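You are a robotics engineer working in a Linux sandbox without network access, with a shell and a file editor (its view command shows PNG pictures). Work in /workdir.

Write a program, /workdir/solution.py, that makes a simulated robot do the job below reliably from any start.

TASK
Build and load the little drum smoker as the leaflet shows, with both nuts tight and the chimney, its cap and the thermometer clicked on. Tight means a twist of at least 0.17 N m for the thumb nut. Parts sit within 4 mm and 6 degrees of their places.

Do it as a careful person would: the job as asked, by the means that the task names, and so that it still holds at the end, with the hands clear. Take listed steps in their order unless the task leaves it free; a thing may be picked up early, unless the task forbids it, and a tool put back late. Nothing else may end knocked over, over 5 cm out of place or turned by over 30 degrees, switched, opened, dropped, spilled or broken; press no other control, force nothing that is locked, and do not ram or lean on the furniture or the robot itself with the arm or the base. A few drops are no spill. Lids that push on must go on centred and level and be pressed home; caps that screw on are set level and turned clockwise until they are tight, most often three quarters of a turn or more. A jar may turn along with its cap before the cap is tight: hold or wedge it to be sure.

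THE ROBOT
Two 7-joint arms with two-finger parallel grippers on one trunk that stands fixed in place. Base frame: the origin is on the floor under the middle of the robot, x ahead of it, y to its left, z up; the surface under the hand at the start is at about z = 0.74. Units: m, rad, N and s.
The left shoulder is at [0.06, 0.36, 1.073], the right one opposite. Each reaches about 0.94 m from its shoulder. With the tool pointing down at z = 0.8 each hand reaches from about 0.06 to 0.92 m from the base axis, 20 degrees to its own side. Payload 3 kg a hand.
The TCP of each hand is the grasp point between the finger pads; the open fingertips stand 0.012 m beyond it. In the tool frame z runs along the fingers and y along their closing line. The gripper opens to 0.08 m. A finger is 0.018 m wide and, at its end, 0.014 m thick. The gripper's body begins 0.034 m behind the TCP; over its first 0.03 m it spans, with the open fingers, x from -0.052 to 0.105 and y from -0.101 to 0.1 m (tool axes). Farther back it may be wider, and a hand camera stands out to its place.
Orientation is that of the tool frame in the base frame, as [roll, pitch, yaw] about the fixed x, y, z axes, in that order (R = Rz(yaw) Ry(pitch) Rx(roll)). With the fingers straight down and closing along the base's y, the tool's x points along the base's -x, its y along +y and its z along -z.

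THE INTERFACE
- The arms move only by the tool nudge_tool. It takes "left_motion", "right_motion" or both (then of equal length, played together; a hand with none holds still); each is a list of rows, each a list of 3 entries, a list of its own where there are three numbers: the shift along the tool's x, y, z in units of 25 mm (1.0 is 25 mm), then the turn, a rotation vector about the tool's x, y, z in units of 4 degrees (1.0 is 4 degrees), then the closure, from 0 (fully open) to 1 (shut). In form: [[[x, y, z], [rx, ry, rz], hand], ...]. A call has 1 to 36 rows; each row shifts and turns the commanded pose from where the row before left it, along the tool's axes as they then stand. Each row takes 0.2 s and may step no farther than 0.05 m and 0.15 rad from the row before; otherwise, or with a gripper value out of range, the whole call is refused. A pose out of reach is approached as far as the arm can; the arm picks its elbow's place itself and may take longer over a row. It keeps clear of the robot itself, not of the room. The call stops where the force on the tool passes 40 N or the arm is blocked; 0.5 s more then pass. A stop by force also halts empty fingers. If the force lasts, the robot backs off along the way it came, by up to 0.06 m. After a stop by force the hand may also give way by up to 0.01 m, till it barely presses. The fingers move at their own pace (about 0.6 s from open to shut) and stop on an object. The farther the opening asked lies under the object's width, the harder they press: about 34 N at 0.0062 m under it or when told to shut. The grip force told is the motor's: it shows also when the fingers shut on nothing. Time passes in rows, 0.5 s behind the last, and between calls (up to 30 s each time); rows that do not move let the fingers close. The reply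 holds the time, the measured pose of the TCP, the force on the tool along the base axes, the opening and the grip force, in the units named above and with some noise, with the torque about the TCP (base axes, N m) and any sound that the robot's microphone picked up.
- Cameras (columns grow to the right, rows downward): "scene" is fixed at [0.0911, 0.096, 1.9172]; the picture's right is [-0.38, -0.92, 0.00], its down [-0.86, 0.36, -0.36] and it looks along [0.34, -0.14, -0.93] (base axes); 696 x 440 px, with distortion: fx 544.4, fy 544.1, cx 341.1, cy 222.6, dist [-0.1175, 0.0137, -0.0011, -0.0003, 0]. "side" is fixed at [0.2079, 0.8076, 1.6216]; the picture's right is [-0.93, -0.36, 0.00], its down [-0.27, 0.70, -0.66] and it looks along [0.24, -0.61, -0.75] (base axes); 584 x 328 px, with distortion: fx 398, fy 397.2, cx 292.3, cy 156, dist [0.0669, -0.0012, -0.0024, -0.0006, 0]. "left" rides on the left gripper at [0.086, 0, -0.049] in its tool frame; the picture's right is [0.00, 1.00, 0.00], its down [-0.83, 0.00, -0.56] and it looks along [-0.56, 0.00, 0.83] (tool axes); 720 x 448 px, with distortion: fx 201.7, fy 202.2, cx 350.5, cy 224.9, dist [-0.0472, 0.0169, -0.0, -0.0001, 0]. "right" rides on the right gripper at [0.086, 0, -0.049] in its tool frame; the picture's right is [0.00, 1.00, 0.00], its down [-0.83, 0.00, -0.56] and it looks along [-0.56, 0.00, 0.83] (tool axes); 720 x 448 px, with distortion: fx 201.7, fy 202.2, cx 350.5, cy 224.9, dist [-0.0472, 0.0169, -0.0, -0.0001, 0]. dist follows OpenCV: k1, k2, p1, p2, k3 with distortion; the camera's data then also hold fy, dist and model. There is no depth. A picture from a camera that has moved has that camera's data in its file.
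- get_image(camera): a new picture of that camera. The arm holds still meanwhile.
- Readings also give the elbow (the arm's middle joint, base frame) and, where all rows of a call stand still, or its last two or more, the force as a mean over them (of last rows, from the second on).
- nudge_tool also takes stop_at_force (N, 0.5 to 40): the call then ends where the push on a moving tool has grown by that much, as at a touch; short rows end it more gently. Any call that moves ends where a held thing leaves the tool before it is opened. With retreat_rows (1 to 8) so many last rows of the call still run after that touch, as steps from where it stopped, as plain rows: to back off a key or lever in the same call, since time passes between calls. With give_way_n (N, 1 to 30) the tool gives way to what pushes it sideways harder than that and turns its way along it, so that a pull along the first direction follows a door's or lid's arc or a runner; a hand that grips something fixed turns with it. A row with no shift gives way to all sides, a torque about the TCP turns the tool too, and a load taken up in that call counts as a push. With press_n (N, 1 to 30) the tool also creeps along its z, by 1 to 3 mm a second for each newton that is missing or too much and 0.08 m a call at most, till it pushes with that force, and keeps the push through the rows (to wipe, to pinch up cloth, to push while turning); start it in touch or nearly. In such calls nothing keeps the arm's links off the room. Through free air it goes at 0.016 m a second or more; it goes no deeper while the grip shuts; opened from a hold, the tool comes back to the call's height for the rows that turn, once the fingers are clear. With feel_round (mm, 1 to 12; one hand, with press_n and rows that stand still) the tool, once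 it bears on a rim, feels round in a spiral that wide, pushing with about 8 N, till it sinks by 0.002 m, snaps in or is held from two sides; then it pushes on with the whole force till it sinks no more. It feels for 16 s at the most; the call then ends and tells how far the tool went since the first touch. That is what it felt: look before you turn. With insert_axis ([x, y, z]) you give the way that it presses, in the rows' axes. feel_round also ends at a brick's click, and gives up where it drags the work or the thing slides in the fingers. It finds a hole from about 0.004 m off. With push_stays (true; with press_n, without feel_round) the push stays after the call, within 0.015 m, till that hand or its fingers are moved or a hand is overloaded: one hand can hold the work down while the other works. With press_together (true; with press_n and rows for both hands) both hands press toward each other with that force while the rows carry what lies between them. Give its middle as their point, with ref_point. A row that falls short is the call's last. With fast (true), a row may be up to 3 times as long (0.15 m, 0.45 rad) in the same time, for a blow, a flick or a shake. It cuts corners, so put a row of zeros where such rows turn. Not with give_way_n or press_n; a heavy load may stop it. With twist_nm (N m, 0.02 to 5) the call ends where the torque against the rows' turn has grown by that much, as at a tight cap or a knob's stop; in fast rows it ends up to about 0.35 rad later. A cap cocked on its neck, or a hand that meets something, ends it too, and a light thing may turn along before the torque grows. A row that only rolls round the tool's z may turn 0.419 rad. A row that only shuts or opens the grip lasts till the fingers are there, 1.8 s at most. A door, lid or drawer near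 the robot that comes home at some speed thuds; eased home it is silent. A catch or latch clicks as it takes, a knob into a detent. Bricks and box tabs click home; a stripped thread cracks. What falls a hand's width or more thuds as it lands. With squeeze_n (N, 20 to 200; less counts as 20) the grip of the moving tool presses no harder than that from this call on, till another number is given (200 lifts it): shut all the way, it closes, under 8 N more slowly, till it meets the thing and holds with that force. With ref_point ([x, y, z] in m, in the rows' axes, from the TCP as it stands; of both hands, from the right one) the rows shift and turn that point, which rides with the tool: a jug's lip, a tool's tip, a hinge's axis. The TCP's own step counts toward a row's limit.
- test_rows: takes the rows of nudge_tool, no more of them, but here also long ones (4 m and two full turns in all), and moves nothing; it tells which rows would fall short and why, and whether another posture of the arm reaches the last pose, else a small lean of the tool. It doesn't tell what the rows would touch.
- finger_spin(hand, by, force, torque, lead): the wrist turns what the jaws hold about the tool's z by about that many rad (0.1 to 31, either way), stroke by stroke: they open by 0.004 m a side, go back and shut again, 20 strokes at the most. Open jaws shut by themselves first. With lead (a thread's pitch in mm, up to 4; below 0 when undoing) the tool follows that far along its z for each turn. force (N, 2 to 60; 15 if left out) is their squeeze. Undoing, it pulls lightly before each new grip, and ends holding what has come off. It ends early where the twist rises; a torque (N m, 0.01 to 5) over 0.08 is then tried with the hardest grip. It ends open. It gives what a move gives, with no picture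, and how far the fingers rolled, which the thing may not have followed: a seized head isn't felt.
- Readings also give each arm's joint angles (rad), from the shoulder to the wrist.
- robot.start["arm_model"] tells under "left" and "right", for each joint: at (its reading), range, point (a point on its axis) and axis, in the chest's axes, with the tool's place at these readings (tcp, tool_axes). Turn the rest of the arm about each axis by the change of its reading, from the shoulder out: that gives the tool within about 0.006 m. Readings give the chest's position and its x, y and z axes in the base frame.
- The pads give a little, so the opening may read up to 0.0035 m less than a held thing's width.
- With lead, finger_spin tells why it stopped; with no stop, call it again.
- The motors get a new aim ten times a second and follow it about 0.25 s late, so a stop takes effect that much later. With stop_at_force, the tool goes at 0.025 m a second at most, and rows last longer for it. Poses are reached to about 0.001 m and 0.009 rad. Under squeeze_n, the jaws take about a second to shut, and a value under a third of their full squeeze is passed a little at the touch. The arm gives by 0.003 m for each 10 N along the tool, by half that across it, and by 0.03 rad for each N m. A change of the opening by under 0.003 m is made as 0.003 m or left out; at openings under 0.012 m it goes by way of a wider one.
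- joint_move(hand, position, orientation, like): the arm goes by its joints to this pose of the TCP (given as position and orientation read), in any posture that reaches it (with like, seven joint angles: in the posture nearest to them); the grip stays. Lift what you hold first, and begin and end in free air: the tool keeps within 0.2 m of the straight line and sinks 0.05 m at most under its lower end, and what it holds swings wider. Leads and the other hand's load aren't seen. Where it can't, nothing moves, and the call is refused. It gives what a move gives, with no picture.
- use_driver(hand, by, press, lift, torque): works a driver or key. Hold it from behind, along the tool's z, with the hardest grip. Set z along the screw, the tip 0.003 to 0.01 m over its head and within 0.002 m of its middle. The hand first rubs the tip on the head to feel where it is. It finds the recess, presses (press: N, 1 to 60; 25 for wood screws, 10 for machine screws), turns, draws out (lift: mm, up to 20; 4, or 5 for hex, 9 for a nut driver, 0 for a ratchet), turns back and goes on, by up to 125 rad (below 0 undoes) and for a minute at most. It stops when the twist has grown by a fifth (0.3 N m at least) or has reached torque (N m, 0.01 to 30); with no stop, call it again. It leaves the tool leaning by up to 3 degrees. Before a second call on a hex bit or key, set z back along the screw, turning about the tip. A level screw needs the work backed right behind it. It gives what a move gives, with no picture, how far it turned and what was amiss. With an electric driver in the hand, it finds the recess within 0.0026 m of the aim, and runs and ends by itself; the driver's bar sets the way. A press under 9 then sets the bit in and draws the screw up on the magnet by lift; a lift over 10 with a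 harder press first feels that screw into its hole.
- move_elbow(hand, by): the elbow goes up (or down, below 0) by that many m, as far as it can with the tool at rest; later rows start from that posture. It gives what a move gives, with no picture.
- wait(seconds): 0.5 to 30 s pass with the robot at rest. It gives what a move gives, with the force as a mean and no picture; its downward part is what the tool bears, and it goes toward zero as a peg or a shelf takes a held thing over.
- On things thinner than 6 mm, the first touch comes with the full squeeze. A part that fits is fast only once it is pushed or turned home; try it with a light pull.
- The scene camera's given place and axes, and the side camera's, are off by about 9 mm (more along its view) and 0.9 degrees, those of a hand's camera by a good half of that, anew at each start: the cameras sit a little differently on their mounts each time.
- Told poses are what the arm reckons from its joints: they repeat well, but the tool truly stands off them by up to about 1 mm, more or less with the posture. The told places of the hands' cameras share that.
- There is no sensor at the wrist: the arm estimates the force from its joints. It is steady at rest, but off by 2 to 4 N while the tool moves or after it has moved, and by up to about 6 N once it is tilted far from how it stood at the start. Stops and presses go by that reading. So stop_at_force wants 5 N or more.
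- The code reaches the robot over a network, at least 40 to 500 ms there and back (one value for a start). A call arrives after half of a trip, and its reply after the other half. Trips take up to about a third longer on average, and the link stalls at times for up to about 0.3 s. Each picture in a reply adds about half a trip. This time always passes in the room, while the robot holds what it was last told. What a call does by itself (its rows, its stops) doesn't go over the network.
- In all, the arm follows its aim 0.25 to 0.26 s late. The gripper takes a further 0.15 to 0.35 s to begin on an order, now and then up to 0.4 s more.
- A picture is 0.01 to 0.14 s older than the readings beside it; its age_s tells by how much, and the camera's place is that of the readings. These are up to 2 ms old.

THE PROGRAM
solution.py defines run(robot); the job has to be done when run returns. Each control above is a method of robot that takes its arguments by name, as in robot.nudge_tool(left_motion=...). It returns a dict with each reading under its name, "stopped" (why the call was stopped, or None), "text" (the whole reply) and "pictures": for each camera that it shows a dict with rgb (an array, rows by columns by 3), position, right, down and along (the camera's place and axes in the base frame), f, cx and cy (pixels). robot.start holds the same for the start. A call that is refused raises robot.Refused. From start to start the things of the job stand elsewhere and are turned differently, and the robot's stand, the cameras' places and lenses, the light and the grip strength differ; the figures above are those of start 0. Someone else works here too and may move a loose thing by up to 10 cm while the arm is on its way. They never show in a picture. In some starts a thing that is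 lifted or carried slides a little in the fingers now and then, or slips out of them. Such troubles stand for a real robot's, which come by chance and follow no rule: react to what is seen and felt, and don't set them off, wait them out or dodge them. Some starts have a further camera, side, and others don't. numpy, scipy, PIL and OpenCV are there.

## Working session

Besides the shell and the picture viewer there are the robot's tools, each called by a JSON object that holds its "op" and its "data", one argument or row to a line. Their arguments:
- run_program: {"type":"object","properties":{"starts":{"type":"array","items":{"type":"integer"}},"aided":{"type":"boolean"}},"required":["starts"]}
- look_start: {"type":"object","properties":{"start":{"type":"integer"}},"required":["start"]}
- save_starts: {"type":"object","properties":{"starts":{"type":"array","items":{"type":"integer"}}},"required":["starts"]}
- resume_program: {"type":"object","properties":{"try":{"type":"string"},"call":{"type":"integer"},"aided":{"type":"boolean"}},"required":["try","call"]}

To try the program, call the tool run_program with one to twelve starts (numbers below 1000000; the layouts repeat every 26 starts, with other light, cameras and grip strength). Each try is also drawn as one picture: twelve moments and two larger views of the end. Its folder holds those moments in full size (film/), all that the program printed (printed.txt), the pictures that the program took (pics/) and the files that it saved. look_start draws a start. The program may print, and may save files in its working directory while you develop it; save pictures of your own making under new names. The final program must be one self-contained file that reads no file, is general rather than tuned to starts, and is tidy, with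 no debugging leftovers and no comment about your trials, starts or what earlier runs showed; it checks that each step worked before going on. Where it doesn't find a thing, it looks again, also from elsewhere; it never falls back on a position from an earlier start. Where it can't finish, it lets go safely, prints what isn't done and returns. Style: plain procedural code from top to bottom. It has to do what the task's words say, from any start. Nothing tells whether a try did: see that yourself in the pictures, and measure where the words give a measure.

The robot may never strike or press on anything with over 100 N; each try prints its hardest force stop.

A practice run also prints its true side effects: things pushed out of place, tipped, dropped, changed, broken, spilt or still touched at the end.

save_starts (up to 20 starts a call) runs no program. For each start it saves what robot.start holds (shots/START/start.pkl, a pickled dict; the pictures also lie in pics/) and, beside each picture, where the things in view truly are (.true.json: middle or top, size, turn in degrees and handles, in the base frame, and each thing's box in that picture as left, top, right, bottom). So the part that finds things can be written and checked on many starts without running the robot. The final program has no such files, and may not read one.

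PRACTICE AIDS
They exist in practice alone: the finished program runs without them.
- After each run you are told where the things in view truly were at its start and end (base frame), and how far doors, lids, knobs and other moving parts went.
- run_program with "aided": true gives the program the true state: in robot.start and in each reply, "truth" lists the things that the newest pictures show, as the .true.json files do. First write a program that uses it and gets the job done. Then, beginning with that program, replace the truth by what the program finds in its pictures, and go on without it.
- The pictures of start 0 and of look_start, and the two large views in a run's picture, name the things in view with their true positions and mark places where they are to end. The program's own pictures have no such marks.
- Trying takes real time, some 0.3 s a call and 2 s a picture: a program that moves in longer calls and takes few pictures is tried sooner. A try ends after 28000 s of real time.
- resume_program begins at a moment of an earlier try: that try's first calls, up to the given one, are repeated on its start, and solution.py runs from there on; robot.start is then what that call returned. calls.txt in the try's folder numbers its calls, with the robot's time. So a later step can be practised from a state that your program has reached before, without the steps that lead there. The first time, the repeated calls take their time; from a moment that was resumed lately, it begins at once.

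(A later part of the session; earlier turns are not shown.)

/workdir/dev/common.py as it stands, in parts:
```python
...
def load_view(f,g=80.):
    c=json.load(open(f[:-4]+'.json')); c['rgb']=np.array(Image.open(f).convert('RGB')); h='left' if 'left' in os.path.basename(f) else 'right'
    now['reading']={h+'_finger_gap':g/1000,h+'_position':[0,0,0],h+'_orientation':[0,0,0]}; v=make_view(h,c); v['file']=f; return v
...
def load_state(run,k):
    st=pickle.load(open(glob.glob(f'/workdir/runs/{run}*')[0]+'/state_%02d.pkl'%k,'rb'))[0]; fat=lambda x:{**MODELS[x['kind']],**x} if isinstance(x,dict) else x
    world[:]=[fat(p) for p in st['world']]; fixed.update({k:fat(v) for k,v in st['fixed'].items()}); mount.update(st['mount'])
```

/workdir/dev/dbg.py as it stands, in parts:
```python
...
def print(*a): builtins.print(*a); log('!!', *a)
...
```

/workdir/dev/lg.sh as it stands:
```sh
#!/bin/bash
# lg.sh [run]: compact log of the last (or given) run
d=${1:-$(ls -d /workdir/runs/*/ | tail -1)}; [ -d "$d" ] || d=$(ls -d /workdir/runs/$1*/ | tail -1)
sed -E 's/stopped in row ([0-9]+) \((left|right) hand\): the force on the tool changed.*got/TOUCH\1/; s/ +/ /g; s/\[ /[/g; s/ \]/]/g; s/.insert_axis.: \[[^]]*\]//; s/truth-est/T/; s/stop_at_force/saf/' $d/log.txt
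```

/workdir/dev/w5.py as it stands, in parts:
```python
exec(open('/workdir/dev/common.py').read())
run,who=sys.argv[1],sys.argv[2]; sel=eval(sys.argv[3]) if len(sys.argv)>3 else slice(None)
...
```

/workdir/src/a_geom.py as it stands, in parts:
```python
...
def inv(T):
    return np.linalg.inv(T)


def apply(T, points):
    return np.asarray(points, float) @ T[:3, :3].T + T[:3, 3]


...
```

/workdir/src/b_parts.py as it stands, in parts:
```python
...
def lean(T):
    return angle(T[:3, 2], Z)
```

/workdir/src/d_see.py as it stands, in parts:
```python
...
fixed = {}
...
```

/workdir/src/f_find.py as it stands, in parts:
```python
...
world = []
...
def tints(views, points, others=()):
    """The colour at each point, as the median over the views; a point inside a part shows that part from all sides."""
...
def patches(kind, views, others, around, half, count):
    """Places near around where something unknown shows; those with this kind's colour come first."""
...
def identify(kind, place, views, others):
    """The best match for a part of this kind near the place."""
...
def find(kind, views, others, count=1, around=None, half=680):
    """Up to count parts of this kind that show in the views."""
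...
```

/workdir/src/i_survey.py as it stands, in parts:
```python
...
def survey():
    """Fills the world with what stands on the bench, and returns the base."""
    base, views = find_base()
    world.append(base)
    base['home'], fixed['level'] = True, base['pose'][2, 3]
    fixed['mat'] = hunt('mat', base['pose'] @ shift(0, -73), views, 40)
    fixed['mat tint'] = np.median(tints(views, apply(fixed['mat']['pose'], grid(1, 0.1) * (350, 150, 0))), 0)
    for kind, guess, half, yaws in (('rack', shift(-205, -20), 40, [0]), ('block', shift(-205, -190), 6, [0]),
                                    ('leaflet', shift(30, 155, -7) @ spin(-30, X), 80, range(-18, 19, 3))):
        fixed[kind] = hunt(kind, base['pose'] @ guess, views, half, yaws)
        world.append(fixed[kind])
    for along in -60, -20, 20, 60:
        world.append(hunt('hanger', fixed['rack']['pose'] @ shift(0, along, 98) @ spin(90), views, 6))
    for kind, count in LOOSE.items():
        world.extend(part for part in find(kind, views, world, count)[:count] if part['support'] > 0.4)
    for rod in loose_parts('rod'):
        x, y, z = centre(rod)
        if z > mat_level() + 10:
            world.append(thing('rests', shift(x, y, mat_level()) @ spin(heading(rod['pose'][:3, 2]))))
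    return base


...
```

```bash
cd /workdir; dev/lg.sh 034 | sed -n '/== 10/,/== 11/p' | grep -E "twist|hold|!!" | tr '\n' ' ' | cut -c1-2500; echo; dev/lg.sh 034 | sed -n '/== 19/,/== 20/p' | cut -c1-200 | head -120; ls runs/034*; cat dev/common.py
```

```text
 hold [-6. 0. 25.5] 36 room -0.2  hold [-2. 0. 20.5] 36 room 3.0  hold [-6. 0. 25.5] 30 room 0.2  hold [-2. 0. 20.5] 30 room 2.7  hold [-6. 0. 25.5] 24 room 0.3  hold [-2. 0. 20.5] 24 room 3.0  hold [-6. 0. 25.5] 18 room 1.0  hold [-2. 0. 20.5] 18 room 3.9  hold [-6. 0. 25.5] 12 room 2.1  hold [-2. 0. 20.5] 12 room 5.5  hold [-6. 0. 25.5] 16 room 1.0  hold [-2. 0. 20.5] 16 room 4.4  hold [-6. 0. 25.5] 10 room 2.6  hold [-2. 0. 20.5] 10 room 6.0  hold [-3. 0. 25.5] 8 room 2.6  hold [-2. 0. 20.5] 8 room 6.1  twist {'l': -0.01, 'r': 0.21}  twist {'l': 0.03, 'r': 0.19}  twist {'l': 0.18, 'r': 0.3}  twist {'l': 0.09, 'r': 0.2}  twist {'l': 0.22, 'r': 0.28}  twist {'l': 0.16, 'r': 0.26}  twist {'l': 0.25, 'r': 0.26}  twist {'l': 0.18, 'r': 0.24} 

== 19 install chimney
369 t1021/3 l nudge 14 {'fast': True} [-517.2 -318.1 350.] y0 l0.0 F [-0.2 -2.5 -0.4] Mz0.07 gap 42.6/0 q3 0.0 
370 t1025/4 r nudge 14 {'fast': True} [260.3 -182.7 62.2] y-50 l12.0 F [-1.3 -0.5 -0.3] Mz-0.02 gap 80.0/0 q3 0.1 
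371 pic right
372 t1029/5 r nudge 17 {'fast': True} [261.6 -183.7 60.6] y129 l11.9 F [-0.1 0. 0.2] Mz0.05 gap 80.0/0 q3 1.1 
373 pic right
 oriented chimney [241.2 -197.5 15.] l90.0 y-49.0 s0.64 [0.6 -0.8 0.]
 plan chimney [241.2 -197.5 15.] l90.0 y-49.0 s0.64 right [-4.5 0. 36.] pitch 40 cpu 0.8
375 t1034/5 r nudge 17 {'fast': True} [269.5 -174.7 79.9] y-51 l50.3 F [-2.8 -0.5 0.2] Mz-0.27 gap 40.9/0 q3 0.7 
376 pic right
 take [-0.1 -0.1 0. -0. -0. -0.] chimney [241.3 -197.7 15.] l90.0 y-49.6 s0.47 
377 t1038/3 r nudge 13 {'saf': 9} [269.1 -175.2 19.6] y-51 l49.7 F [-3.1 0.7 -0.4] Mz-0.17 gap 40.9/0 q3 0.7 
378 t1039/4 r nudge 1 [269.1 -175.1 19.7] y-51 l49.7 F [-2.8 0.8 -0.2] Mz-0.18 gap 28.1/34 q3 0.7 
379 t1045/16 r nudge 28 [52.3 -0.9 282.1] y65 l40.4 F [-2.3 -0.1 -2.1] Mz-0.27 gap 28.1/34 q3 1.2 
380 pic right
 measure_load [-0. -0.2 -0.3 0. 0.1 -0.] chimney [46.7 2.1 247.6] l0.1 y65.1 s0.43 
 follow [1. 2.7 -0.6 -0. 0. -0.2] lid [-0.7 -1.8 182.5] l0.1 y-85.0 s0.71 T[-0.6 -0.7 0.7] tilt 0 yaw -85.0
381 t1047/3 r nudge 2 [47.9 0.1 273.] y65 l40.1 F [-1. -0.6 -2.9] Mz-0.20 gap 28.1/34 q3 1.2 
382 t1048/5 r nudge 8 {'saf': 6} [48.7 0.9 266.5] y65 l40.1 F [-2.2 -1.1 -2.2] Mz-0.15 gap 28.1/34 q3 1.2 TOUCH5 
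383 t1050/10 r nudge 5 {'press_n': 8} [48.7 0.3 256.7] y65 l40.4 F [-2.6 -0.7 8.5] Mz-0.20 gap 28.1/34 q3 1.2 
 lowered 0.7
384 t1052/11 r nudge 5 {'press_n': 15} [48.7 0.5 256.6] y65 l40.5 F [-3.2 -0.9 14.] Mz-0.22 gap 28.1/34 q3 1.2 
385 t1053/12 r nudge 5 {'press_n': 22} [48.7 0.5 256.5] y65 l40.8 F [-4.3 -1.5 21.] Mz-0.21 gap 28.1/34 q3 1.2 
386 t1055/11 r nudge 5 {'press_n': 30} [49.1 0.5 249.7] y65 l41.0 F [-5.2 -0.9 25.3] Mz-0.14 gap 28.1/34 q3 1.1 
!! Trying again: the chimney is upside down.
387 t1061/18 r nudge 27 [268.9 -179. 27.8] y-52 l50.0 F [-2.9 1.6 -1.1] Mz-0.27 gap 28.1/34 q3 0.6 
388 t1062/3 r nudge 2 [270.8 -174.9 39.6] y-52 l50.1 F [-2.5 2.3 -1.3] Mz-0.34 gap 28.1/34 q3 0.6 
389 t1064/6 r nudge 6 {'saf': 6} [269.9 -176. 21.1] y-52 l49.6 F [-1.3 -0.9 -0.8] Mz-0.23 gap 28.1/34 q3 0.6 TOUCH6 
390 t1066/4 r nudge 6 [269.8 -176.3 86.3] y-52 l49.6 F [-2.1 -0.6 -3.5] Mz-0.34 gap 37.2/0 q3 0.7 
391 t1068/3 r nudge 8 {'fast': True} [261.4 -182.8 149.7] y-48 l12.5 F [-1.8 0.6 -2.1] Mz-0.10 gap 80.0/0 q3 0.7 
392 pic right
393 t1071/3 r nudge 9 {'fast': True} [260.7 -183.1 149.] y12 l12.2 F [-2.2 -0.8 -0.3] Mz0.04 gap 80.0/0 q3 0.8 
394 pic right
395 t1073/3 r nudge 9 {'fast': True} [260.8 -184.2 150.] y73 l11.8 F [-0.8 -0.5 0.7] Mz0.08 gap 80.0/0 q3 0.9 
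396 pic right
 look_for chimney ['chimney [285.6 -164.9 14.1] l88.6 y131.3 s0.65 ']
 plan chimney [285.6 -164.9 14.1] l88.6 y131.3 s0.65 right [-4.5 0. 36.] pitch 40 cpu 0.7
398 t1078/3 r nudge 11 {'fast': True} [257.9 -186.9 79.6] y128 l48.6 F [-2.1 -1.2 -0.4] Mz0.20 gap 40.9/0 q3 0.8 
399 pic right
 take [0.1 0.1 -0. -0. -0. -0.1] chimney [285.5 -164.7 14.1] l88.6 y131.3 s0.40 
400 t1081/5 r nudge 13 {'saf': 9} [256.2 -187.1 18.6] y128 l48.7 F [-3.7 1.5 0.2] Mz0.27 gap 40.9/0 q3 0.7 
401 t1082/3 r nudge 1 [256.2 -187.1 18.7] y128 l48.7 F [-3.6 1.4 0.1] Mz0.27 gap 28.1/34 q3 0.7 
402 t1084/4 r nudge 21 [257.8 -187.2 187.8] y128 l48.7 F [-1.9 0.5 0.] Mz0.05 gap 0.0/20 q3 0.9 stopped in row 5 (right hand): the held thing left the tool; the commanded pose is now the measured one 
!! Trying again: the right hand was stopped on its way.
403 t1087/3 r nudge 6 [258.4 -187.4 252.6] y128 l48.6 F [-2.7 0.8 -1.3] Mz0.05 gap 37.0/0 q3 0.8 
404 t1091/5 r nudge 18 {'fast': True} [268. -178.7 149.7] y-49 l11.9 F [-3. -1.7 -1.6] Mz-0.07 gap 80.0/0 q3 0.7 
405 pic right
406 t1094/3 r nudge 9 {'fast': True} [267.4 -179.4 149.9] y11 l11.7 F [0.1 -0.2 -0.3] Mz-0.03 gap 80.0/0 q3 0.7 
407 pic right
408 t1097/3 r nudge 9 {'fast': True} [267.7 -178.9 149.3] y71 l12.1 F [-1.9 -2.9 0.4] Mz0.11 gap 80.0/0 q3 0.8 
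409 pic right
 look_for chimney []
410 t1104/8 r nudge 12 {'fast': True} [526.9 -317.5 347.4] y0 l0.3 F [-1. -1.4 -1.6] Mz0.04 gap 80.0/0 q3 0.4 
411 t1108/4 l nudge 15 {'fast': True} [1.2 -194.1 189.1] y-98 l12.2 F [0. 1.5 -0.8] Mz0.19 gap 79.6/0 q3 0.6 
412 pic left
413 t1111/3 l nudge 9 {'fast': True} [-0.7 -193.6 149.2] y-37 l12.2 F [0.1 -0.3 -2.4] Mz0.11 gap 79.6/0 q3 0.4 
414 pic left
415 t1113/3 l nudge 9 {'fast': True} [0.9 -193.9 150.2] y22 l12.3 F [0.1 0.1 0.3] Mz0.08 gap 79.6/0 q3 0.3 
416 pic left
 look_for chimney ['chimney [-201.3 -249.7 13.6] l90.0 y176.2 s0.43 ']
417 t1122/9 l nudge 9 {'fast': True} [-203.1 -225.9 61.6] y3 l12.0 F [-1.3 0.6 -2.7] Mz0.21 gap 79.6/0 q3 -0.0 
418 pic left
419 t1126/5 l nudge 17 {'fast': True} [-202.4 -225.9 101.3] y-176 l11.7 F [-0.2 0.8 -1.1] Mz0.01 gap 79.6/0 q3 1.2 
420 pic left
 oriented chimney [-201.3 -249.7 13.6] l90.0 y176.2 s0.43 [1. 0.1 -0.]
!! Trying again: the chimney is not where it was.
421 t1129/4 l nudge 12 {'fast': True} [-202.6 -226.2 149.2] y-80 l11.9 F [-0.4 1.8 0.] Mz0.12 gap 79.6/0 q3 1.1 
422 pic left
423 t1132/2 l nudge 9 {'fast': True} [-202.9 -225.7 150.1] y-19 l12.3 F [-0.4 2.5 -1.5] Mz0.04 gap 79.6/0 q3 1.0 
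424 pic left
425 t1134/2 l nudge 9 {'fast': True} [-202. -226.2 150.1] y40 l12.3 F [0.9 -1.2 -1.5] Mz0.14 gap 79.6/0 q3 0.9 
426 pic left
 look_for chimney []
427 t1148/13 l nudge 14 {'fast': True} [0.5 -194.2 189.2] y-97 l11.8 F [-0.1 0. -0.5] Mz0.10 gap 79.6/0 q3 1.0 
428 pic left
429 t1151/3 l nudge 9 {'fast': True} [0.1 -193.5 150.4] y-38 l12.2 F [0.7 0.8 -1.6] Mz0.22 gap 79.6/0 q3 0.9 
430 pic left
431 t1153/3 l nudge 9 {'fast': True} [-0.1 -193.9 149.8] y23 l11.7 F [-1.8 1.4 -2.3] Mz0.09 gap 79.6/0 q3 0.8 
432 pic left
 look_for chimney ['chimney [-202.8 -249.7 13.9] l90.0 y8.8 s0.42 ']
433 t1161/8 l nudge 9 {'fast': True} [-204. -225.5 61.4] y4 l11.8 F [0.8 -0.3 -1.2] Mz0.33 gap 79.6/0 q3 0.4 
434 pic left
435 t1166/5 l nudge 17 {'fast': True} [-204.6 -225.4 101.4] y-176 l12.0 F [1.6 2.4 0.] Mz0.29 gap 79.6/0 q3 1.3 
436 pic left
 oriented chimney [-202.8 -249.7 13.9] l90.0 y8.8 s0.42 [1. 0.1 0.]
!! Trying again: the chimney is not where it was.
437 t1169/4 l nudge 12 {'fast': True} [-204.1 -226.3 149.8] y-79 l12.2 F [-0.2 0. -1.4] Mz0.03 gap 79.6/0 q3 1.3 
438 pic left
439 t1172/2 l nudge 9 {'fast': True} [-204.2 -225.9 150.1] y-19 l12.0 F [1. -0.4 -1.3] Mz-0.04 gap 79.6/0 q3 1.1 
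440 pic left
441 t1174/3 l nudge 9 {'fast': True} [-204.5 -226.1 149.7] y40 l11.8 F [-0.8 -0.1 -2.] Mz-0.01 gap 79.6/0 q3 1.1 
442 pic left
 look_for chimney []
443 t1186/12 l nudge 14 {'fast': True} [0.9 -192.9 188.7] y-97 l12.2 F [1. -0.2 -1.6] Mz0.08 gap 79.6/0 q3 1.1 
444 pic left
445 t1188/3 l nudge 9 {'fast': True} [-0. -194. 150.4] y-38 l11.9 F [-0.3 0.9 -0.3] Mz0.09 gap 79.6/0 q3 1.0 
446 pic left
447 t1191/3 l nudge 9 {'fast': True} [0.7 -193.4 149.2] y23 l11.9 F [0.9 1.3 -1.9] Mz0.08 gap 79.6/0 q3 0.9 
448 pic left
 look_for chimney ['chimney [-200.7 -249.6 13.4] l90.0 y17.5 s0.42 ']
449 t1201/10 l nudge 9 {'fast': True} [-202.9 -225.4 61.5] y3 l11.9 F [0.3 1.3 -0.8] Mz0.17 gap 79.6/0 q3 0.5 
450 pic left
451 t1205/4 l nudge 17 {'fast': True} [-200.7 -225.9 101.3] y-177 l12.1 F [-1. 0.5 -1.3] Mz-0.05 gap 79.6/0 q3 1.3 
452 pic left
 oriented chimney [-200.7 -249.6 13.4] l90.0 y17.5 s0.42 [1. 0.1 0.]
!! Trying again: the chimney is not where it was.
453 t1209/4 l nudge 12 {'fast': True} [-202.4 -225.7 150.3] y-80 l11.9 F [0.7 0.5 -2.1] Mz0.09 gap 79.6/0 q3 1.3 
454 pic left
455 t1211/2 l nudge 9 {'fast': True} [-202.3 -225.6 149.6] y-20 l12.0 F [-1. 1.4 -2.5] Mz0.07 gap 79.6/0 q3 1.2 
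456 pic left
457 t1214/3 l nudge 9 {'fast': True} [-202.2 -225.8 150.] y41 l11.9 F [0.2 0.5 -1.] Mz-0.10 gap 79.6/0 q3 1.2 
458 pic left
 look_for chimney []
459 t1228/14 l nudge 14 {'fast': True} [0.5 -194. 189.1] y-98 l11.8 F [1.5 -1.1 -1.1] Mz0.12 gap 79.6/0 q3 1.2 
460 pic left
461 t1230/3 l nudge 9 {'fast': True} [0.8 -194.1 149.6] y-37 l11.9 F [-0.2 0.6 -0.7] Mz0.13 gap 79.6/0 q3 1.0 
462 pic left
463 t1233/3 l nudge 9 {'fast': True} [0.6 -193.3 150.4] y22 l12.1 F [0. 1.1 -2.4] Mz0.04 gap 79.6/0 q3 0.9 
464 pic left
 look_for chimney ['chimney [-202.1 -249.2 13.8] l90.0 y4.2 s0.42 ']
calls.txt
film
film.png
log.txt
pics
printed.txt
solution.py
state_05.pkl
state_06.pkl
state_07.pkl
state_08.pkl
state_09.pkl
state_10.pkl
state_11.pkl
state_12.pkl
state_13.pkl
state_14.pkl
state_15.pkl
state_16.pkl
state_17.pkl
state_18.pkl
state_19.pkl
state_20.pkl
tracks.pkl
import sys,glob,pickle,json,time,os
for f in sorted(glob.glob('/workdir/src/*.py')): exec(compile('\n'*0+open(f).read(),f,'exec'))
from PIL import Image, ImageDraw
np.set_printoptions(precision=2,suppress=True,linewidth=170)
def start_views(s):
    st=pickle.load(open(f'/workdir/shots/{s}/start.pkl','rb')); now['reading']=st
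    return [make_view(h,st['pictures'][h]) for h in HANDS]
def truth(s):
    out={}
    for f in glob.glob(f'/workdir/shots/{s%26}/pics/*.true.json'):
        for t in json.load(open(f))['things']: out[t['name'],tuple(t['centre'])]=t
    return list(out.values())
def true_base(s):
    h=[t['centre'] for t in truth(s) if 'hanger' in t['name']]; return np.mean(h,0)[:2]*1000+[20,-205] if len(h)==4 else np.full(2,np.nan)
def overlay(items,out,size=380,cols=4,full=False):
    tiles=[]
    for v,parts,*label in items:
        U=[]; mount[v['hand']]=v.get('mount',mount[v['hand']])
        for p in parts:
            P,_,O=seen_edges(p,v,[q for q in parts if q is not p]); U.append(project(v,apply(p['pose'],P)))
        u=np.vstack(U)
        if len(u)<3 and not full: continue
        if full: c=np.array([360,224]); k=size/720; wh=(size,int(448*k)); r=np.array([360,224])
        else: c=(u.min(0)+u.max(0))/2; r=max((u.max(0)-u.min(0)).max()/2+8,20); k=size/(2*r); wh=(size,size); r=np.array([r,r])
        im=cv2.warpAffine(np.uint8(v['image']),np.array([[-k,0,k*(c[0]+r[0])],[0,-k,k*(c[1]+r[1])]]),wh,flags=cv2.INTER_CUBIC)
        im=(255*(im/255.)**0.75).astype(np.uint8)
        for i,uu in enumerate(U):
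            for p in uu: cv2.circle(im,tuple(np.round(k*(c+r-p)*8).astype(int).tolist()),7,[(0,255,255),(255,0,255),(60,120,255)][i%3],-1,cv2.LINE_AA,3)
        if label: cv2.putText(im,str(label[0]),(3,14),0,0.45,(255,255,0),1,cv2.LINE_AA)
        tiles.append(im)
    while len(tiles)%cols: tiles.append(np.zeros_like(tiles[0]))
    Image.fromarray(np.vstack([np.hstack(tiles[i:i+cols]) for i in range(0,len(tiles),cols)])).save(out)
def load_view(f,g=80.):
    c=json.load(open(f[:-4]+'.json')); c['rgb']=np.array(Image.open(f).convert('RGB')); h='left' if 'left' in os.path.basename(f) else 'right'
    now['reading']={h+'_finger_gap':g/1000,h+'_position':[0,0,0],h+'_orientation':[0,0,0]}; v=make_view(h,c); v['file']=f; return v
def run_views(run):
    return [load_view(f) for f in sorted(glob.glob(f'/workdir/runs/{run}/pics/*.png')) if not os.path.basename(f).startswith('000') and ('left' in f or 'right' in f)]
SURV=[0,2,3,5,7,9,11,12,13,17,21,24]
def log(*a): print(*a)
def restore(path):
    st, n = pickle.load(open(path, 'rb'))
    for k, v in st.items():
        globals()[k].clear(); (globals()[k].extend if isinstance(v, list) else globals()[k].update)(v)
def load_tracks(run):
    d=glob.glob(f'/workdir/runs/{run}*')[0]; out=[]; f=open(d+'/tracks.pkl','rb')
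    pics=sorted(p for p in glob.glob(d+'/pics/*.png') if not os.path.basename(p).startswith('000') and ('left' in p or 'right' in p))
    fat=lambda x:{**MODELS[x['kind']],**x} if isinstance(x,dict) else x
    st=pickle.load(open(sorted(glob.glob(d+'/state_*.pkl'))[0],'rb'))[0] if glob.glob(d+'/state_*.pkl') else None
    if st: fixed.update({k:fat(v) for k,v in st['fixed'].items()})
    while True:
        try: who,part,others,shifts,leeway,guesses,margin,vs,m,res=pickle.load(f)
        except EOFError: return out
        out.append(dict(who=who,part=fat(part),others=[fat(o) for o in others],shifts=shifts,leeway=leeway,guesses=[fat(g) for g in guesses],margin=margin,mount=m,res=fat(res),vs=[(pics[n-1],g,T,h) for n,g,T,h in vs]))
def views_for(t):
    mount.update(t['mount']); return [dict(load_view(f,g),tool=T) for f,g,T,h in t['vs']]
def load_state(run,k):
    st=pickle.load(open(glob.glob(f'/workdir/runs/{run}*')[0]+'/state_%02d.pkl'%k,'rb'))[0]; fat=lambda x:{**MODELS[x['kind']],**x} if isinstance(x,dict) else x
    world[:]=[fat(p) for p in st['world']]; fixed.update({k:fat(v) for k,v in st['fixed'].items()}); mount.update(st['mount'])
```

```bash
cd /workdir; d=$(ls -d runs/034*); ls $d/pics/*.png | tail -75 | tr '\n' ' ' | sed "s#$d/pics/##g"; echo; cat $d/printed.txt; dev/lg.sh 034 | sed -n '/== 19/,$p' | tail -75 | grep -v " pic " | cut -c1-170 | tail -50; cat dev/mont.py
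```

```text
457_right.png 459_right.png 461_right.png 464_left.png 466_left.png 468_left.png 471_left.png 473_left.png 475_left.png 477_left.png 479_left.png 481_left.png 483_left.png 485_left.png 487_left.png 489_left.png 491_left.png 493_left.png 495_left.png 498_left.png 500_left.png 502_left.png 504_left.png 506_left.png 508_left.png 510_left.png 512_left.png 514_left.png 516_left.png 518_left.png 520_left.png 522_left.png 525_left.png 527_left.png 529_left.png 531_left.png 533_left.png 535_left.png 537_left.png 539_left.png 541_left.png 543_left.png 545_left.png 547_left.png 549_left.png 551_left.png 554_left.png 556_left.png 558_left.png 560_left.png 562_left.png 564_left.png 566_left.png 568_left.png 571_right.png 573_right.png 575_right.png 579_left.png 581_left.png 584_left.png 587_right.png 589_right.png 591_right.png 593_right.png 595_right.png 598_right.png 602_right.png 608_right.png 611_right.png 615_right.png 621_right.png 624_left.png 626_left.png 632_left.png 634_left.png 
Trying again: the left hand was stopped on its way.
Trying again: the briquette is not where it was.
Trying again: the hanger does not sit at its place.
Trying again: the chimney is upside down.
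Trying again: the right hand was stopped on its way.
Trying again: the chimney is not where it was.
Trying again: the chimney is not where it was.
Trying again: the chimney is not where it was.
Trying again: the chimney is not where it was.
Trying again: the chimney is not where it was.
Trying again: the chimney is not where it was.
The smoker is built and loaded.
 plan chimney [259.2 -184.2 0.4] l0.1 y-90.0 s0.66 right [0. 0. 37.] pitch 0 cpu 0.8
540 t1420/4 r nudge 15 {'fast': True} [258.7 -184.4 97.1] y60 l0.5 F [-1.5 -0.5 0.] Mz0.08 gap 40.9/0 q3 -0.5 
 take [-0. -0. -0. -0. -0. -0.] chimney [259.2 -184.2 0.3] l0.1 y60.0 s0.59 
542 t1423/3 r nudge 13 {'saf': 9} [259.3 -183.6 38.] y60 l0.3 F [-0.6 -0.1 0.6] Mz0.04 gap 40.9/0 q3 -0.4 
543 t1425/2 r nudge 1 [259.4 -183.7 37.8] y60 l0.3 F [-0.7 0. 0.5] Mz0.04 gap 28.8/34 q3 -0.4 
544 t1429/8 r nudge 15 [43. 0.1 282.4] y65 l0.4 F [-0.2 -1.9 0.4] Mz0.00 gap 28.8/34 q3 -0.4 
 measure_load [-0. -0.1 0. -0.1 0. 0.] chimney [42.9 -0.2 245.1] l0.4 y65.3 s0.75 
 follow [-0.3 0.8 -0.2 0. -0. 0.1] lid [-1.5 -2.1 182.2] l0.1 y-84.9 s0.68 T[-0.3 0.5 0.9] tilt 0 yaw -84.0
546 t1431/4 r nudge 2 [42.5 2. 274.] y65 l0.5 F [0.3 -0.6 -1.1] Mz0.07 gap 28.8/34 q3 -0.4 
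547 t1434/7 r nudge 8 {'saf': 6} [44.2 2.1 259.2] y65 l0.3 F [-0.7 -2.4 0.8] Mz0.00 gap 28.8/34 q3 -0.4 TOUCH8 
 lowered 1.6
548 t1435/9 r nudge 5 {'press_n': 15} [44.2 2.2 258.8] y65 l0.4 F [-1.8 -3.4 14.7] Mz-0.03 gap 28.8/35 q3 -0.4 
549 t1437/9 r nudge 5 {'press_n': 22} [44.7 2.5 257.9] y65 l0.6 F [-7.2 -6.6 22.4] Mz0.00 gap 28.8/34 q3 -0.4 {'heard': 'snap'}
550 t1439/4 r nudge 6 [43.3 1.3 308.9] y65 l0.1 F [0.6 -0.1 0.1] Mz0.17 gap 36.7/0 q3 -0.4 
 confirm [1.4 -0.3 -1.5 -1. 0.6 0.] chimney [43.6 3.3 218.7] l1.2 y-84.9 s0.82 
## saved 19 at call 551 real 2997 cpu 197
== 20 install cap
 plan cap [105.1 -153.9 -0.2] l0.0 y-90.0 s0.74 right [0. 0. 15.5] pitch 0 cpu 3.3
553 t1446/3 r nudge 11 {'fast': True} [104.7 -153.8 75.5] y75 l0.1 F [-0.4 0.6 -0.2] Mz0.01 gap 48.7/0 q3 -0.3 
 take [0.3 0. 0.1 0. 0. -0.] cap [105. -153.6 -0.1] l0.0 y75.0 s0.69 
555 t1450/3 r nudge 14 {'saf': 9} [104.7 -153. 15.2] y75 l0.2 F [-0.9 -1.2 -0.5] Mz0.19 gap 48.7/0 q3 -0.3 
556 t1451/2 r nudge 1 [104.9 -152.9 14.9] y75 l0.1 F [-0.8 -1.3 -0.6] Mz0.19 gap 36.1/34 q3 -0.3 
557 t1454/6 r nudge 13 [43.2 1.8 297.8] y80 l0.3 F [-0.3 -1.1 0.3] Mz0.03 gap 36.1/34 q3 -0.4 
 measure_load [-0.1 -0.1 -0.4 -0.1 0. 0.] cap [44.1 1.8 284.] l0.4 y79.9 s0.48 
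 follow [-0.5 -0.5 0. -0. 0. -0.] chimney [44.1 2.7 220.2] l0.1 y-84.9 s0.65 
559 t1455/2 r nudge 2 [44.2 2.6 290.3] y80 l0.2 F [-0.9 -1.1 1.1] Mz0.00 gap 36.1/34 q3 -0.4 
560 t1457/7 r nudge 7 {'saf': 6} [44.3 2.9 275.1] y80 l0.2 F [-1.9 -0.5 1.9] Mz0.00 gap 36.1/34 q3 -0.4 TOUCH7 
 lowered 2.0
561 t1459/10 r nudge 5 {'press_n': 15} [44.5 2.9 273.9] y80 l0.2 F [-7.9 -3.8 14.3] Mz0.01 gap 36.1/34 q3 -0.4 {'heard': 'snap'}
562 t1461/6 r nudge 6 [44.1 3.1 331.2] y80 l0.2 F [-0.8 -1.8 -1.8] Mz-0.01 gap 44.1/0 q3 -0.4 
 confirm [-0.2 -0.4 -0.2 0.1 -0. -0.] cap [44.5 2.6 258.4] l0.1 y-84.9 s0.58 
## saved 20 at call 563 real 3047 cpu 201
564 t1465/4 r nudge 14 {'fast': True} [526.7 -316. 348.3] y0 l0.5 F [-1.4 -0.5 0.2] Mz0.04 gap 44.1/0 q3 -0.6 
565 t1468/3 l nudge 14 {'fast': True} [-21.9 -42. 335.3] y-75 l11.9 F [-0.2 0.1 -2.1] Mz0.22 gap 79.6/0 q3 0.4 
567 t1472/4 l nudge 15 {'fast': True} [-22. -42.9 335.3] y75 l12.0 F [-0.3 1.3 -1.8] Mz0.19 gap 79.6/0 q3 0.2 
 follow [-0.7 -1.2 0. -0. -0. 0.5] drum [0.6 -3.7 71.1] l0.1 y-90.5 s0.60 T[0.4 1.7 0.1] tilt 0 yaw 89.0
 square_lid [-0.1 0. 0.1 -0. -0. 0.] thermometer [-45.9 -7.8 221.4] l0.1 y-84.4 s0.91 
 square_lid [-0.4 -0.1 0.2 0. -0. -0.] cap [45.7 1.8 258.8] l0.1 y-84.4 s0.67 
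569 t1477/6 l nudge 15 {'fast': True} [0.1 -3.3 283.3] y-84 l0.2 F [-0.4 0.6 -0.6] Mz0.01 gap 38.0/0 q3 0.5 
570 t1481/3 l nudge 14 {'saf': 6} [0.8 -2.9 242.2] y-84 l0.2 F [1.8 2. -3.1] Mz0.11 gap 38.0/0 q3 0.5 
571 t1483/7 l nudge 4 [0.5 -3.7 242.4] y-90 l0.3 F [0.1 0.1 -0.3] Mz0.12 gap 25.6/34 q3 0.5 
572 t1486/4 l nudge 4 [0.1 -3.9 288.3] y-90 l0.3 F [-0.5 -0.7 -1.1] Mz0.18 gap 37.8/0 q3 0.5 
573 t1488/2 l nudge 7 {'fast': True} [-20.5 -43.3 335.2] y-75 l12.1 F [1.2 -2. 0.2] Mz0.28 gap 79.8/0 q3 0.5 
575 t1492/4 l nudge 15 {'fast': True} [-20.7 -43.3 335.4] y75 l12.2 F [1.3 1.7 -1.9] Mz0.25 gap 79.8/0 q3 0.1 
 follow [-0.2 -0. 0. -0. -0. -0.1] drum [0.7 -3.9 71.1] l0.1 y-90.5 s0.60 T[0.6 1.8 0.1] tilt 0 yaw 89.0
 square_lid [3.8 0.3 0.1 -0. 0. 0.] thermometer [-46.1 -4.1 221.4] l0.1 y-84.5 s0.92 
 square_lid [-5.7 -0.3 0.2 0. -0. -0.] cap [46. -3.7 258.8] l0.1 y-84.5 s0.71 
!! The smoker is built and loaded.
577 t1496/3 l nudge 14 {'fast': True} [-517.7 -318.3 348.7] y0 l0.2 F [-0.4 -0.1 -0.9] Mz0.14 gap 79.8/0 q3 -0.3 
real 3096 cpu 203
import sys
from PIL import Image, ImageDraw
# usage: mont.py out cols scale crop(l,t,r,b|-) rot files...
out,cols,sc,crop,rot=sys.argv[1],int(sys.argv[2]),float(sys.argv[3]),sys.argv[4],int(sys.argv[5])
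ims=[]
for f in sys.argv[6:]:
    im=Image.open(f).convert('RGB')
    if crop!='-': im=im.crop(tuple(map(int,crop.split(','))))
    if rot: im=im.rotate(rot,expand=True)
    im=im.resize((int(im.width*sc),int(im.height*sc)),Image.LANCZOS)
    ImageDraw.Draw(im).text((3,3),f.split('/')[-1],fill=(255,255,0)); ims.append(im)
w=max(i.width for i in ims);h=max(i.height for i in ims)
W=Image.new('RGB',(w*cols,h*((len(ims)+cols-1)//cols)))
for i,im in enumerate(ims): W.paste(im,((i%cols)*w,(i//cols)*h))
W.save(out)
```

```bash
cd /workdir; d=$(ls -d runs/034*); python dev/mont.py v/a.png 3 0.75 - 180 $d/pics/457_right.png $d/pics/459_right.png $d/pics/461_right.png $d/pics/571_right.png $d/pics/573_right.png $d/pics/575_right.png $d/pics/587_right.png $d/pics/589_right.png $d/pics/591_right.png
```

```text
(no output)
```

View /workdir/v/a.png

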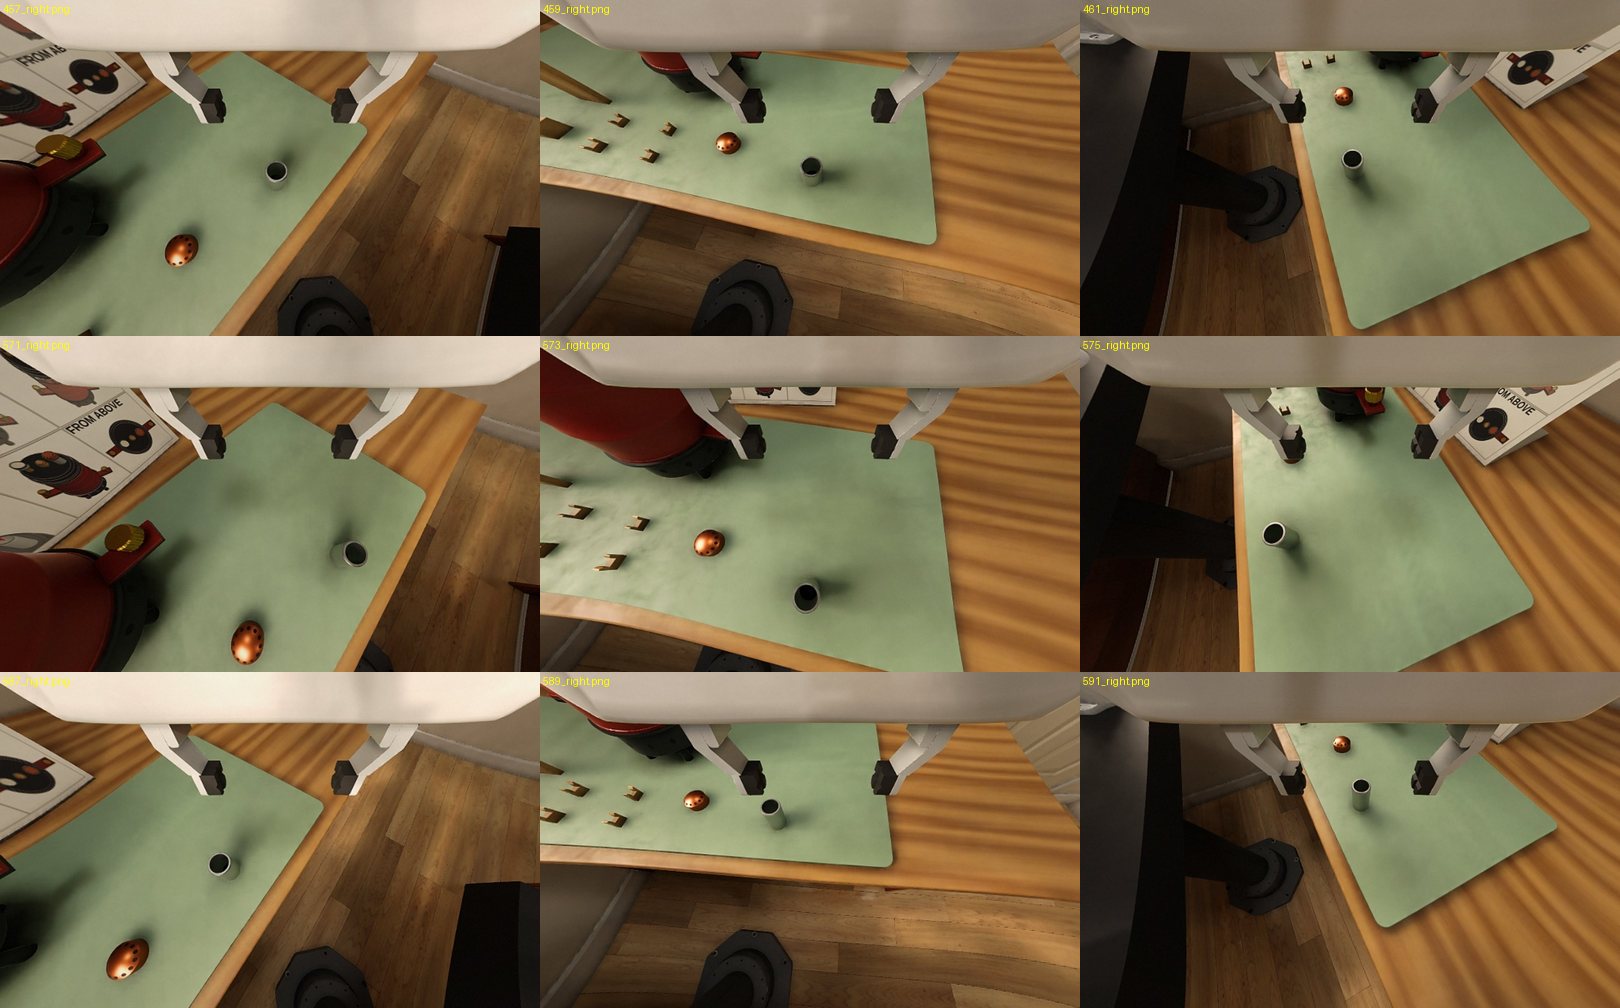

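```bash
cd /workdir; cat > dev/y1.py <<'E'
exec(open('/workdir/dev/common.py').read())
load_state('034',18); d=glob.glob('/workdir/runs/034*')[0]
S=world[0]['pose']
world[:]=[p for p in world if p['kind']!='chimney']
true=apply(S,(259.2,-184.2,0))
for names in (457,459,461),(571,573,575),(587,589,591):
    views=[load_view(f'{d}/pics/{n}_right.png') for n in names]
    t=time.time()
    ps=patches('chimney',views,world,true,200,10)
    print([np.round(apply(inv(S),p)[:2]).tolist() for p in ps], time.time()-t)
    for h in 12,30,42,46: print(h, tints(views,np.array([true+h*Z]))-fixed['mat tint'],end=' ')
    p=identify('chimney',true+12*Z,views,world); print(p['support'],lean(p['pose']),apply(inv(S),p['pose'][:3,3]))
    print([(round(p['support'],2),np.round(apply(inv(S),p['pose'][:3,3])).tolist(),round(lean(p['pose']))) for p in find('chimney',views,world,1,true,200)], time.time()-t)
E
python dev/y1.py
```

```text
[[84.0, -228.0], [60.0, -233.0], [108.0, -228.0], [60.0, -209.0], [132.0, -227.0], [164.0, -226.0], [120.0, -207.0], [84.0, -204.0], [152.0, -207.0], [188.0, -222.0]] 0.5988538265228271
12 [[ 0.02 -0.04 -0.03]] 30 [[ 0.11  0.09 -0.21]] 42 [[ 0.15  0.04 -1.84]] 46 [[-0.   -0.01 -1.56]] 0.5780927708359584 0.028305240866412708 [ 260.59 -175.49   -1.87]
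[(np.float64(0.27), [56.0, -245.0, 13.0], 90), (np.float64(0.23), [81.0, -244.0, 13.0], 90), (np.float64(0.2), [52.0, -244.0, 12.0], 90), (np.float64(0.16), [132.0, -243.0, 13.0], 90), (np.float64(0.15), [180.0, -242.0, 12.0], 90), (np.float64(0.14), [169.0, -241.0, 12.0], 90), (np.float64(0.14), [102.0, -228.0, -2.0], 2), (np.float64(0.14), [154.0, -227.0, -2.0], 2), (np.float64(0.13), [85.0, -211.0, 12.0], 90), (np.float64(0.13), [133.0, -244.0, 13.0], 90)] 4.1303794384002686
[[79.0, -172.0], [59.0, -161.0], [59.0, -185.0], [88.0, -200.0], [60.0, -209.0], [84.0, -224.0], [108.0, -212.0], [107.0, -188.0], [127.0, -199.0], [60.0, -233.0]] 0.2821180820465088
12 [[ 0.11  0.08 -0.58]] 30 [[-0.02 -0.04 -1.29]] 42 [[-0.02 -0.04 -1.26]] 46 [[ 0.01 -0.02 -1.23]] 0.7002055302220704 0.03618773530618983 [ 260.35 -175.13   -1.52]
[(np.float64(0.16), [56.0, -167.0, 13.0], 90), (np.float64(0.14), [130.0, -210.0, 13.0], 90), (np.float64(0.13), [117.0, -211.0, 13.0], 90), (np.float64(0.13), [38.0, -225.0, 5.0], 90), (np.float64(0.11), [48.0, -221.0, 12.0], 90), (np.float64(0.11), [48.0, -221.0, 12.0], 90), (np.float64(0.11), [83.0, -220.0, 13.0], 90), (np.float64(0.1), [49.0, -188.0, -2.0], 0), (np.float64(0.04), [100.0, -212.0, -2.0], 0), (np.float64(0.04), [65.0, -155.0, -2.0], 0)] 2.864614963531494
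[[88.0, -232.0], [124.0, -239.0], [64.0, -237.0], [76.0, -212.0], [148.0, -235.0], [112.0, -219.0], [172.0, -226.0], [136.0, -215.0], [196.0, -234.0], [160.0, -206.0]] 0.28780078887939453
12 [[-0.02 -0.06 -0.  ]] 30 [[ 0.01 -0.02 -0.04]] 42 [[ 0.12  0.1  -1.67]] 46 [[ 0.02 -0.03 -1.53]] 0.6971171900148636 0.0513359040193478 [ 261.09 -175.47   -1.88]
[(np.float64(0.32), [155.0, -243.0, 12.0], 90), (np.float64(0.27), [141.0, -244.0, 13.0], 90), (np.float64(0.27), [175.0, -243.0, 12.0], 90), (np.float64(0.23), [54.0, -272.0, 12.0], 85), (np.float64(0.21), [101.0, -247.0, 8.0], 90), (np.float64(0.2), [115.0, -272.0, 12.0], 92), (np.float64(0.19), [168.0, -227.0, -1.0], 71), (np.float64(0.19), [124.0, -245.0, 13.0], 90), (np.float64(0.16), [84.0, -246.0, 13.0], 90), (np.float64(0.14), [157.0, -245.0, -0.0], 70)] 7.218165159225464
```

```bash
cd /workdir; dev/lg.sh 034 | grep -n -B6 -A28 "left the tool" | head -60 | cut -c1-200; dev/lg.sh 033 | grep -c "left the tool"; for r in 033 034; do dev/lg.sh $r | grep measure_load | cut -c1-60; done
```

```text
3- plan briquette [139.3 -207.7 -0.2] l0.0 y-90.0 s0.84 T[-0.2 0.2 0.6] tilt 0 yaw -108.0 left [0. 0. 27.] pitch 0 cpu 5.3
4-86 t179/4 l nudge 18 {'fast': True} [138.2 -208.1 85.4] y-90 l0.3 F [-0.5 1.3 -2.] Mz0.14 gap 44.1/0 q3 0.3 
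5-87 pic left
6- take [-0.4 -1.9 0.1 -0. -0. -0.] briquette [141.2 -208.1 -0.1] l0.0 y-90.0 s0.90 T[0.3 2.1 0.5] tilt 0 yaw -108.0
7-88 t183/4 l nudge 13 {'saf': 9} [140.8 -207.8 25.6] y-90 l0.3 F [0.1 0.7 -1.6] Mz-0.03 gap 44.1/0 q3 0.3 
8-89 t185/4 l nudge 1 [140.8 -207.7 26.1] y-90 l0.3 F [-0.1 2.7 -1.] Mz0.02 gap 31.1/35 q3 0.3 
9:90 t186/4 l nudge 11 [78.1 -137.8 120.1] y-90 l0.4 F [-2.4 0.3 -1.5] Mz0.11 gap 0.0/27 q3 0.3 stopped in row 6 (left hand): the held thing left the tool; the commanded pose is now the measured one {
10-!! Trying again: the left hand was stopped on its way.
11-91 t189/4 l nudge 6 [78.3 -138. 184.6] y-90 l0.4 F [0.4 1.5 -1.2] Mz0.17 gap 39.9/0 q3 0.3 
12-92 t192/3 l nudge 16 {'fast': True} [-517.7 -318. 349.5] y-0 l0.4 F [-3.4 0.4 -1.] Mz0.12 gap 39.9/0 q3 -0.2 
13-93 t196/4 r nudge 14 {'fast': True} [78.4 -136.8 150.3] y-31 l12.2 F [0.1 1.3 -1.4] Mz0.08 gap 80.0/0 q3 0.2 
14-94 pic right
15-95 t199/3 r nudge 9 {'fast': True} [78.7 -137.7 150.7] y29 l11.9 F [-0.7 1.2 -0.3] Mz0.12 gap 80.0/0 q3 0.3 
16-96 pic right
17-97 t202/2 r nudge 9 {'fast': True} [78.7 -137.8 149.4] y89 l12.2 F [-1.3 0.6 0.3] Mz0.23 gap 80.0/0 q3 0.4 
18-98 pic right
19- look_for briquette ['briquette [227.2 -75.8 -1.] l0.0 y-90.0 s0.85 T[0. 0.3 1.6] tilt 0 yaw 9.0', 'briquette [132.8 -191.3 -0.1] l0.0 y-90.0 s0.97 T[-0.5 0.7 0.5] tilt 0 yaw -109.0']
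20-99 t211/8 r nudge 14 {'fast': True} [526.6 -317.5 345.9] y0 l0.2 F [-2.2 -0.5 -0.9] Mz0.05 gap 80.0/0 q3 -0.1 
21- plan briquette [132.8 -191.3 -0.1] l0.0 y-90.0 s0.97 T[-0.5 0.7 0.5] tilt 0 yaw -109.0 left [0. 0. 27.] pitch 0 cpu 6.0
22-101 t216/5 l nudge 20 {'fast': True} [133.1 -190.8 87.2] y-180 l0.4 F [-1.2 0.3 -0.9] Mz0.18 gap 44.1/0 q3 0.2 
23-102 pic left
24- take [-7.2 -3.6 0. 0. -0. 0.] briquette [136.3 -198.5 -0.1] l0.0 y180.0 s0.10 T[-22.4 -2.7 0.5] tilt 0 yaw -110.0
25-!! Trying again: the briquette is not where it was.
26-103 t221/4 l nudge 20 {'fast': True} [-516.5 -317.8 352.6] y0 l0.1 F [0. 0. -1.4] Mz0.12 gap 44.1/0 q3 -0.2 
27-104 t224/3 r nudge 13 {'fast': True} [132.9 -191. 151.3] y-34 l12.3 F [-0.9 -0.9 -0.4] Mz0.04 gap 80.0/0 q3 0.5 
28-105 pic right
29-106 t227/2 r nudge 9 {'fast': True} [132.6 -191.3 149.2] y26 l12.0 F [-1.1 0.2 1.6] Mz0.11 gap 80.0/0 q3 0.6 
30-107 pic right
31-108 t230/2 r nudge 9 {'fast': True} [132.3 -191.2 149.9] y86 l11.9 F [-3.3 -1.3 -0.6] Mz0.11 gap 80.0/0 q3 0.7 
32-109 pic right
33- look_for briquette ['briquette [227.2 -75.8 -1.] l0.0 y-90.0 s0.85 T[0. 0.3 1.6] tilt 0 yaw 9.0', 'briquette [140. -220.6 -0.2] l0.0 y-90.0 s0.91 T[-0.3 0.9 0.6] tilt 0 yaw -110.0']
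34- plan briquette [227.2 -75.8 -1.] l0.0 y-90.0 s0.85 T[0. 0.3 1.6] tilt 0 yaw 9.0 right [0. 0. 27.] pitch 0 cpu 4.8
35-111 t238/2 r nudge 8 {'fast': True} [226.8 -75.8 85.5] y75 l0.1 F [-2.4 -0.8 -1.4] Mz0.22 gap 44.1/0 q3 0.5 
36-112 pic right
37- take [0.4 0.2 0.2 -0. 0.1 0.] briquette [227.1 -75.3 -0.8] l0.1 y75.0 s0.86 T[-0.4 0.1 1.4] tilt 0 yaw 9.0
--
533- plan chimney [285.6 -164.9 14.1] l88.6 y131.3 s0.65 right [-4.5 0. 36.] pitch 40 cpu 0.7
534-398 t1078/3 r nudge 11 {'fast': True} [257.9 -186.9 79.6] y128 l48.6 F [-2.1 -1.2 -0.4] Mz0.20 gap 40.9/0 q3 0.8 
535-399 pic right
536- take [0.1 0.1 -0. -0. -0. -0.1] chimney [285.5 -164.7 14.1] l88.6 y131.3 s0.40 
537-400 t1081/5 r nudge 13 {'saf': 9} [256.2 -187.1 18.6] y128 l48.7 F [-3.7 1.5 0.2] Mz0.27 gap 40.9/0 q3 0.7 
538-401 t1082/3 r nudge 1 [256.2 -187.1 18.7] y128 l48.7 F [-3.6 1.4 0.1] Mz0.27 gap 28.1/34 q3 0.7 
539:402 t1084/4 r nudge 21 [257.8 -187.2 187.8] y128 l48.7 F [-1.9 0.5 0.] Mz0.05 gap 0.0/20 q3 0.9 stopped in row 5 (right hand): the held thing left the tool; the commanded pose is now the measured 
540-!! Trying again: the right hand was stopped on its way.
541-403 t1087/3 r nudge 6 [258.4 -187.4 252.6] y128 l48.6 F [-2.7 0.8 -1.3] Mz0.05 gap 37.0/0 q3 0.8 
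542-404 t1091/5 r nudge 18 {'fast': True} [268. -178.7 149.7] y-49 l11.9 F [-3. -1.7 -1.6] Mz-0.07 gap 80.0/0 q3 0.7 
543-405 pic right
544-406 t1094/3 r nudge 9 {'fast': True} [267.4 -179.4 149.9] y11 l11.7 F [0.1 -0.2 -0.3] Mz-0.03 gap 80.0/0 q3 0.7 
545-407 pic right
546-408 t1097/3 r nudge 9 {'fast': True} [267.7 -178.9 149.3] y71 l12.1 F [-1.9 -2.9 0.4] Mz0.11 gap 80.0/0 q3 0.8 
547-409 pic right
548- look_for chimney []
549-410 t1104/8 r nudge 12 {'fast': True} [526.9 -317.5 347.4] y0 l0.3 F [-1. -1.4 -1.6] Mz0.04 gap 80.0/0 q3 0.4 
550-411 t1108/4 l nudge 15 {'fast': True} [1.2 -194.1 189.1] y-98 l12.2 F [0. 1.5 -0.8] Mz0.19 gap 79.6/0 q3 0.6 
551-412 pic left
552-413 t1111/3 l nudge 9 {'fast': True} [-0.7 -193.6 149.2] y-37 l12.2 F [0.1 -0.3 -2.4] Mz0.11 gap 79.6/0 q3 0.4 
553-414 pic left
554-415 t1113/3 l nudge 9 {'fast': True} [0.9 -193.9 150.2] y22 l12.3 F [0.1 0.1 0.3] Mz0.08 gap 79.6/0 q3 0.3 
555-416 pic left
556- look_for chimney ['chimney [-201.3 -249.7 13.6] l90.0 y176.2 s0.43 ']
0
 measure_load [-0.2 -0.1 -0.2 -0.1 0.1 0.] basket [-0.1 0.4 
 measure_load [-0. -0.1 -0.2 -0.1 -0.1 -0.] chunk [-2.6 0.4 
 measure_load [-0. -0. 0.1 -0. -0. -0.] briquette [40.2 0.9 
 measure_load [-0. -0.1 -0.2 -0.1 -0. -0.] briquette [-1.2 4
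 measure_load [-0.1 -0. -0.3 -0. 0.1 -0.] briquette [-43.7 2
 measure_load [0. -0.1 -0. -0.1 -0.1 0.] briquette [-1.7 -40
 measure_load [0. -0.3 1.7 0. 0.2 -0.6] drum [-1.5 -0.9 97.7
 measure_load [1.9 0. 2.8 -0.2 0.4 -0.1] drum [-4.8 0.9 96.9
 measure_load [3.1 -0.1 -2.3 0. 6.7 0.] nut [-119.8 -2.7 103
 measure_load [0. -0. -0.9 -0.3 0.1 -0.] nut [117.5 -4.5 101
 measure_load [-0. -0.1 -0.1 -0. -0. 0.1] rod [-1. 11.6 209.
 measure_load [0. -0.1 -0.1 -0. -0. 0.] rod [0.3 -17.8 209.6
 measure_load [-0. -0.1 -0.2 0. 0. 0.1] hanger [42.4 -3.4 28
 measure_load [-0.1 -0. -0.3 -0.2 0. 0.1] hanger [15.7 -4.5 
 measure_load [-0. -0.1 -0.2 0. 0. 0.] hanger [-11.5 -4.5 28
 measure_load [0. -0.2 0.2 0.1 -0. 0.] hanger [-13. -4.6 279
 measure_load [-0. -0. -0.3 -0. 0. 0.] hanger [-40.1 -4.3 28
 measure_load [-0. 0. -0.1 0. 0.1 -0.] lid [0.3 -5.1 207.5] 
 measure_load [-0. -0.1 -0.3 -0.1 -0.1 -0.] thermometer [-48
 measure_load [-0. -0.2 -0.3 0. 0.1 -0.] chimney [46.7 2.1 2
 measure_load [-0. -0.1 0. -0.1 0. 0.] chimney [42.9 -0.2 24
 measure_load [-0.1 -0.1 -0.4 -0.1 0. 0.] cap [44.1 1.8 284.
```

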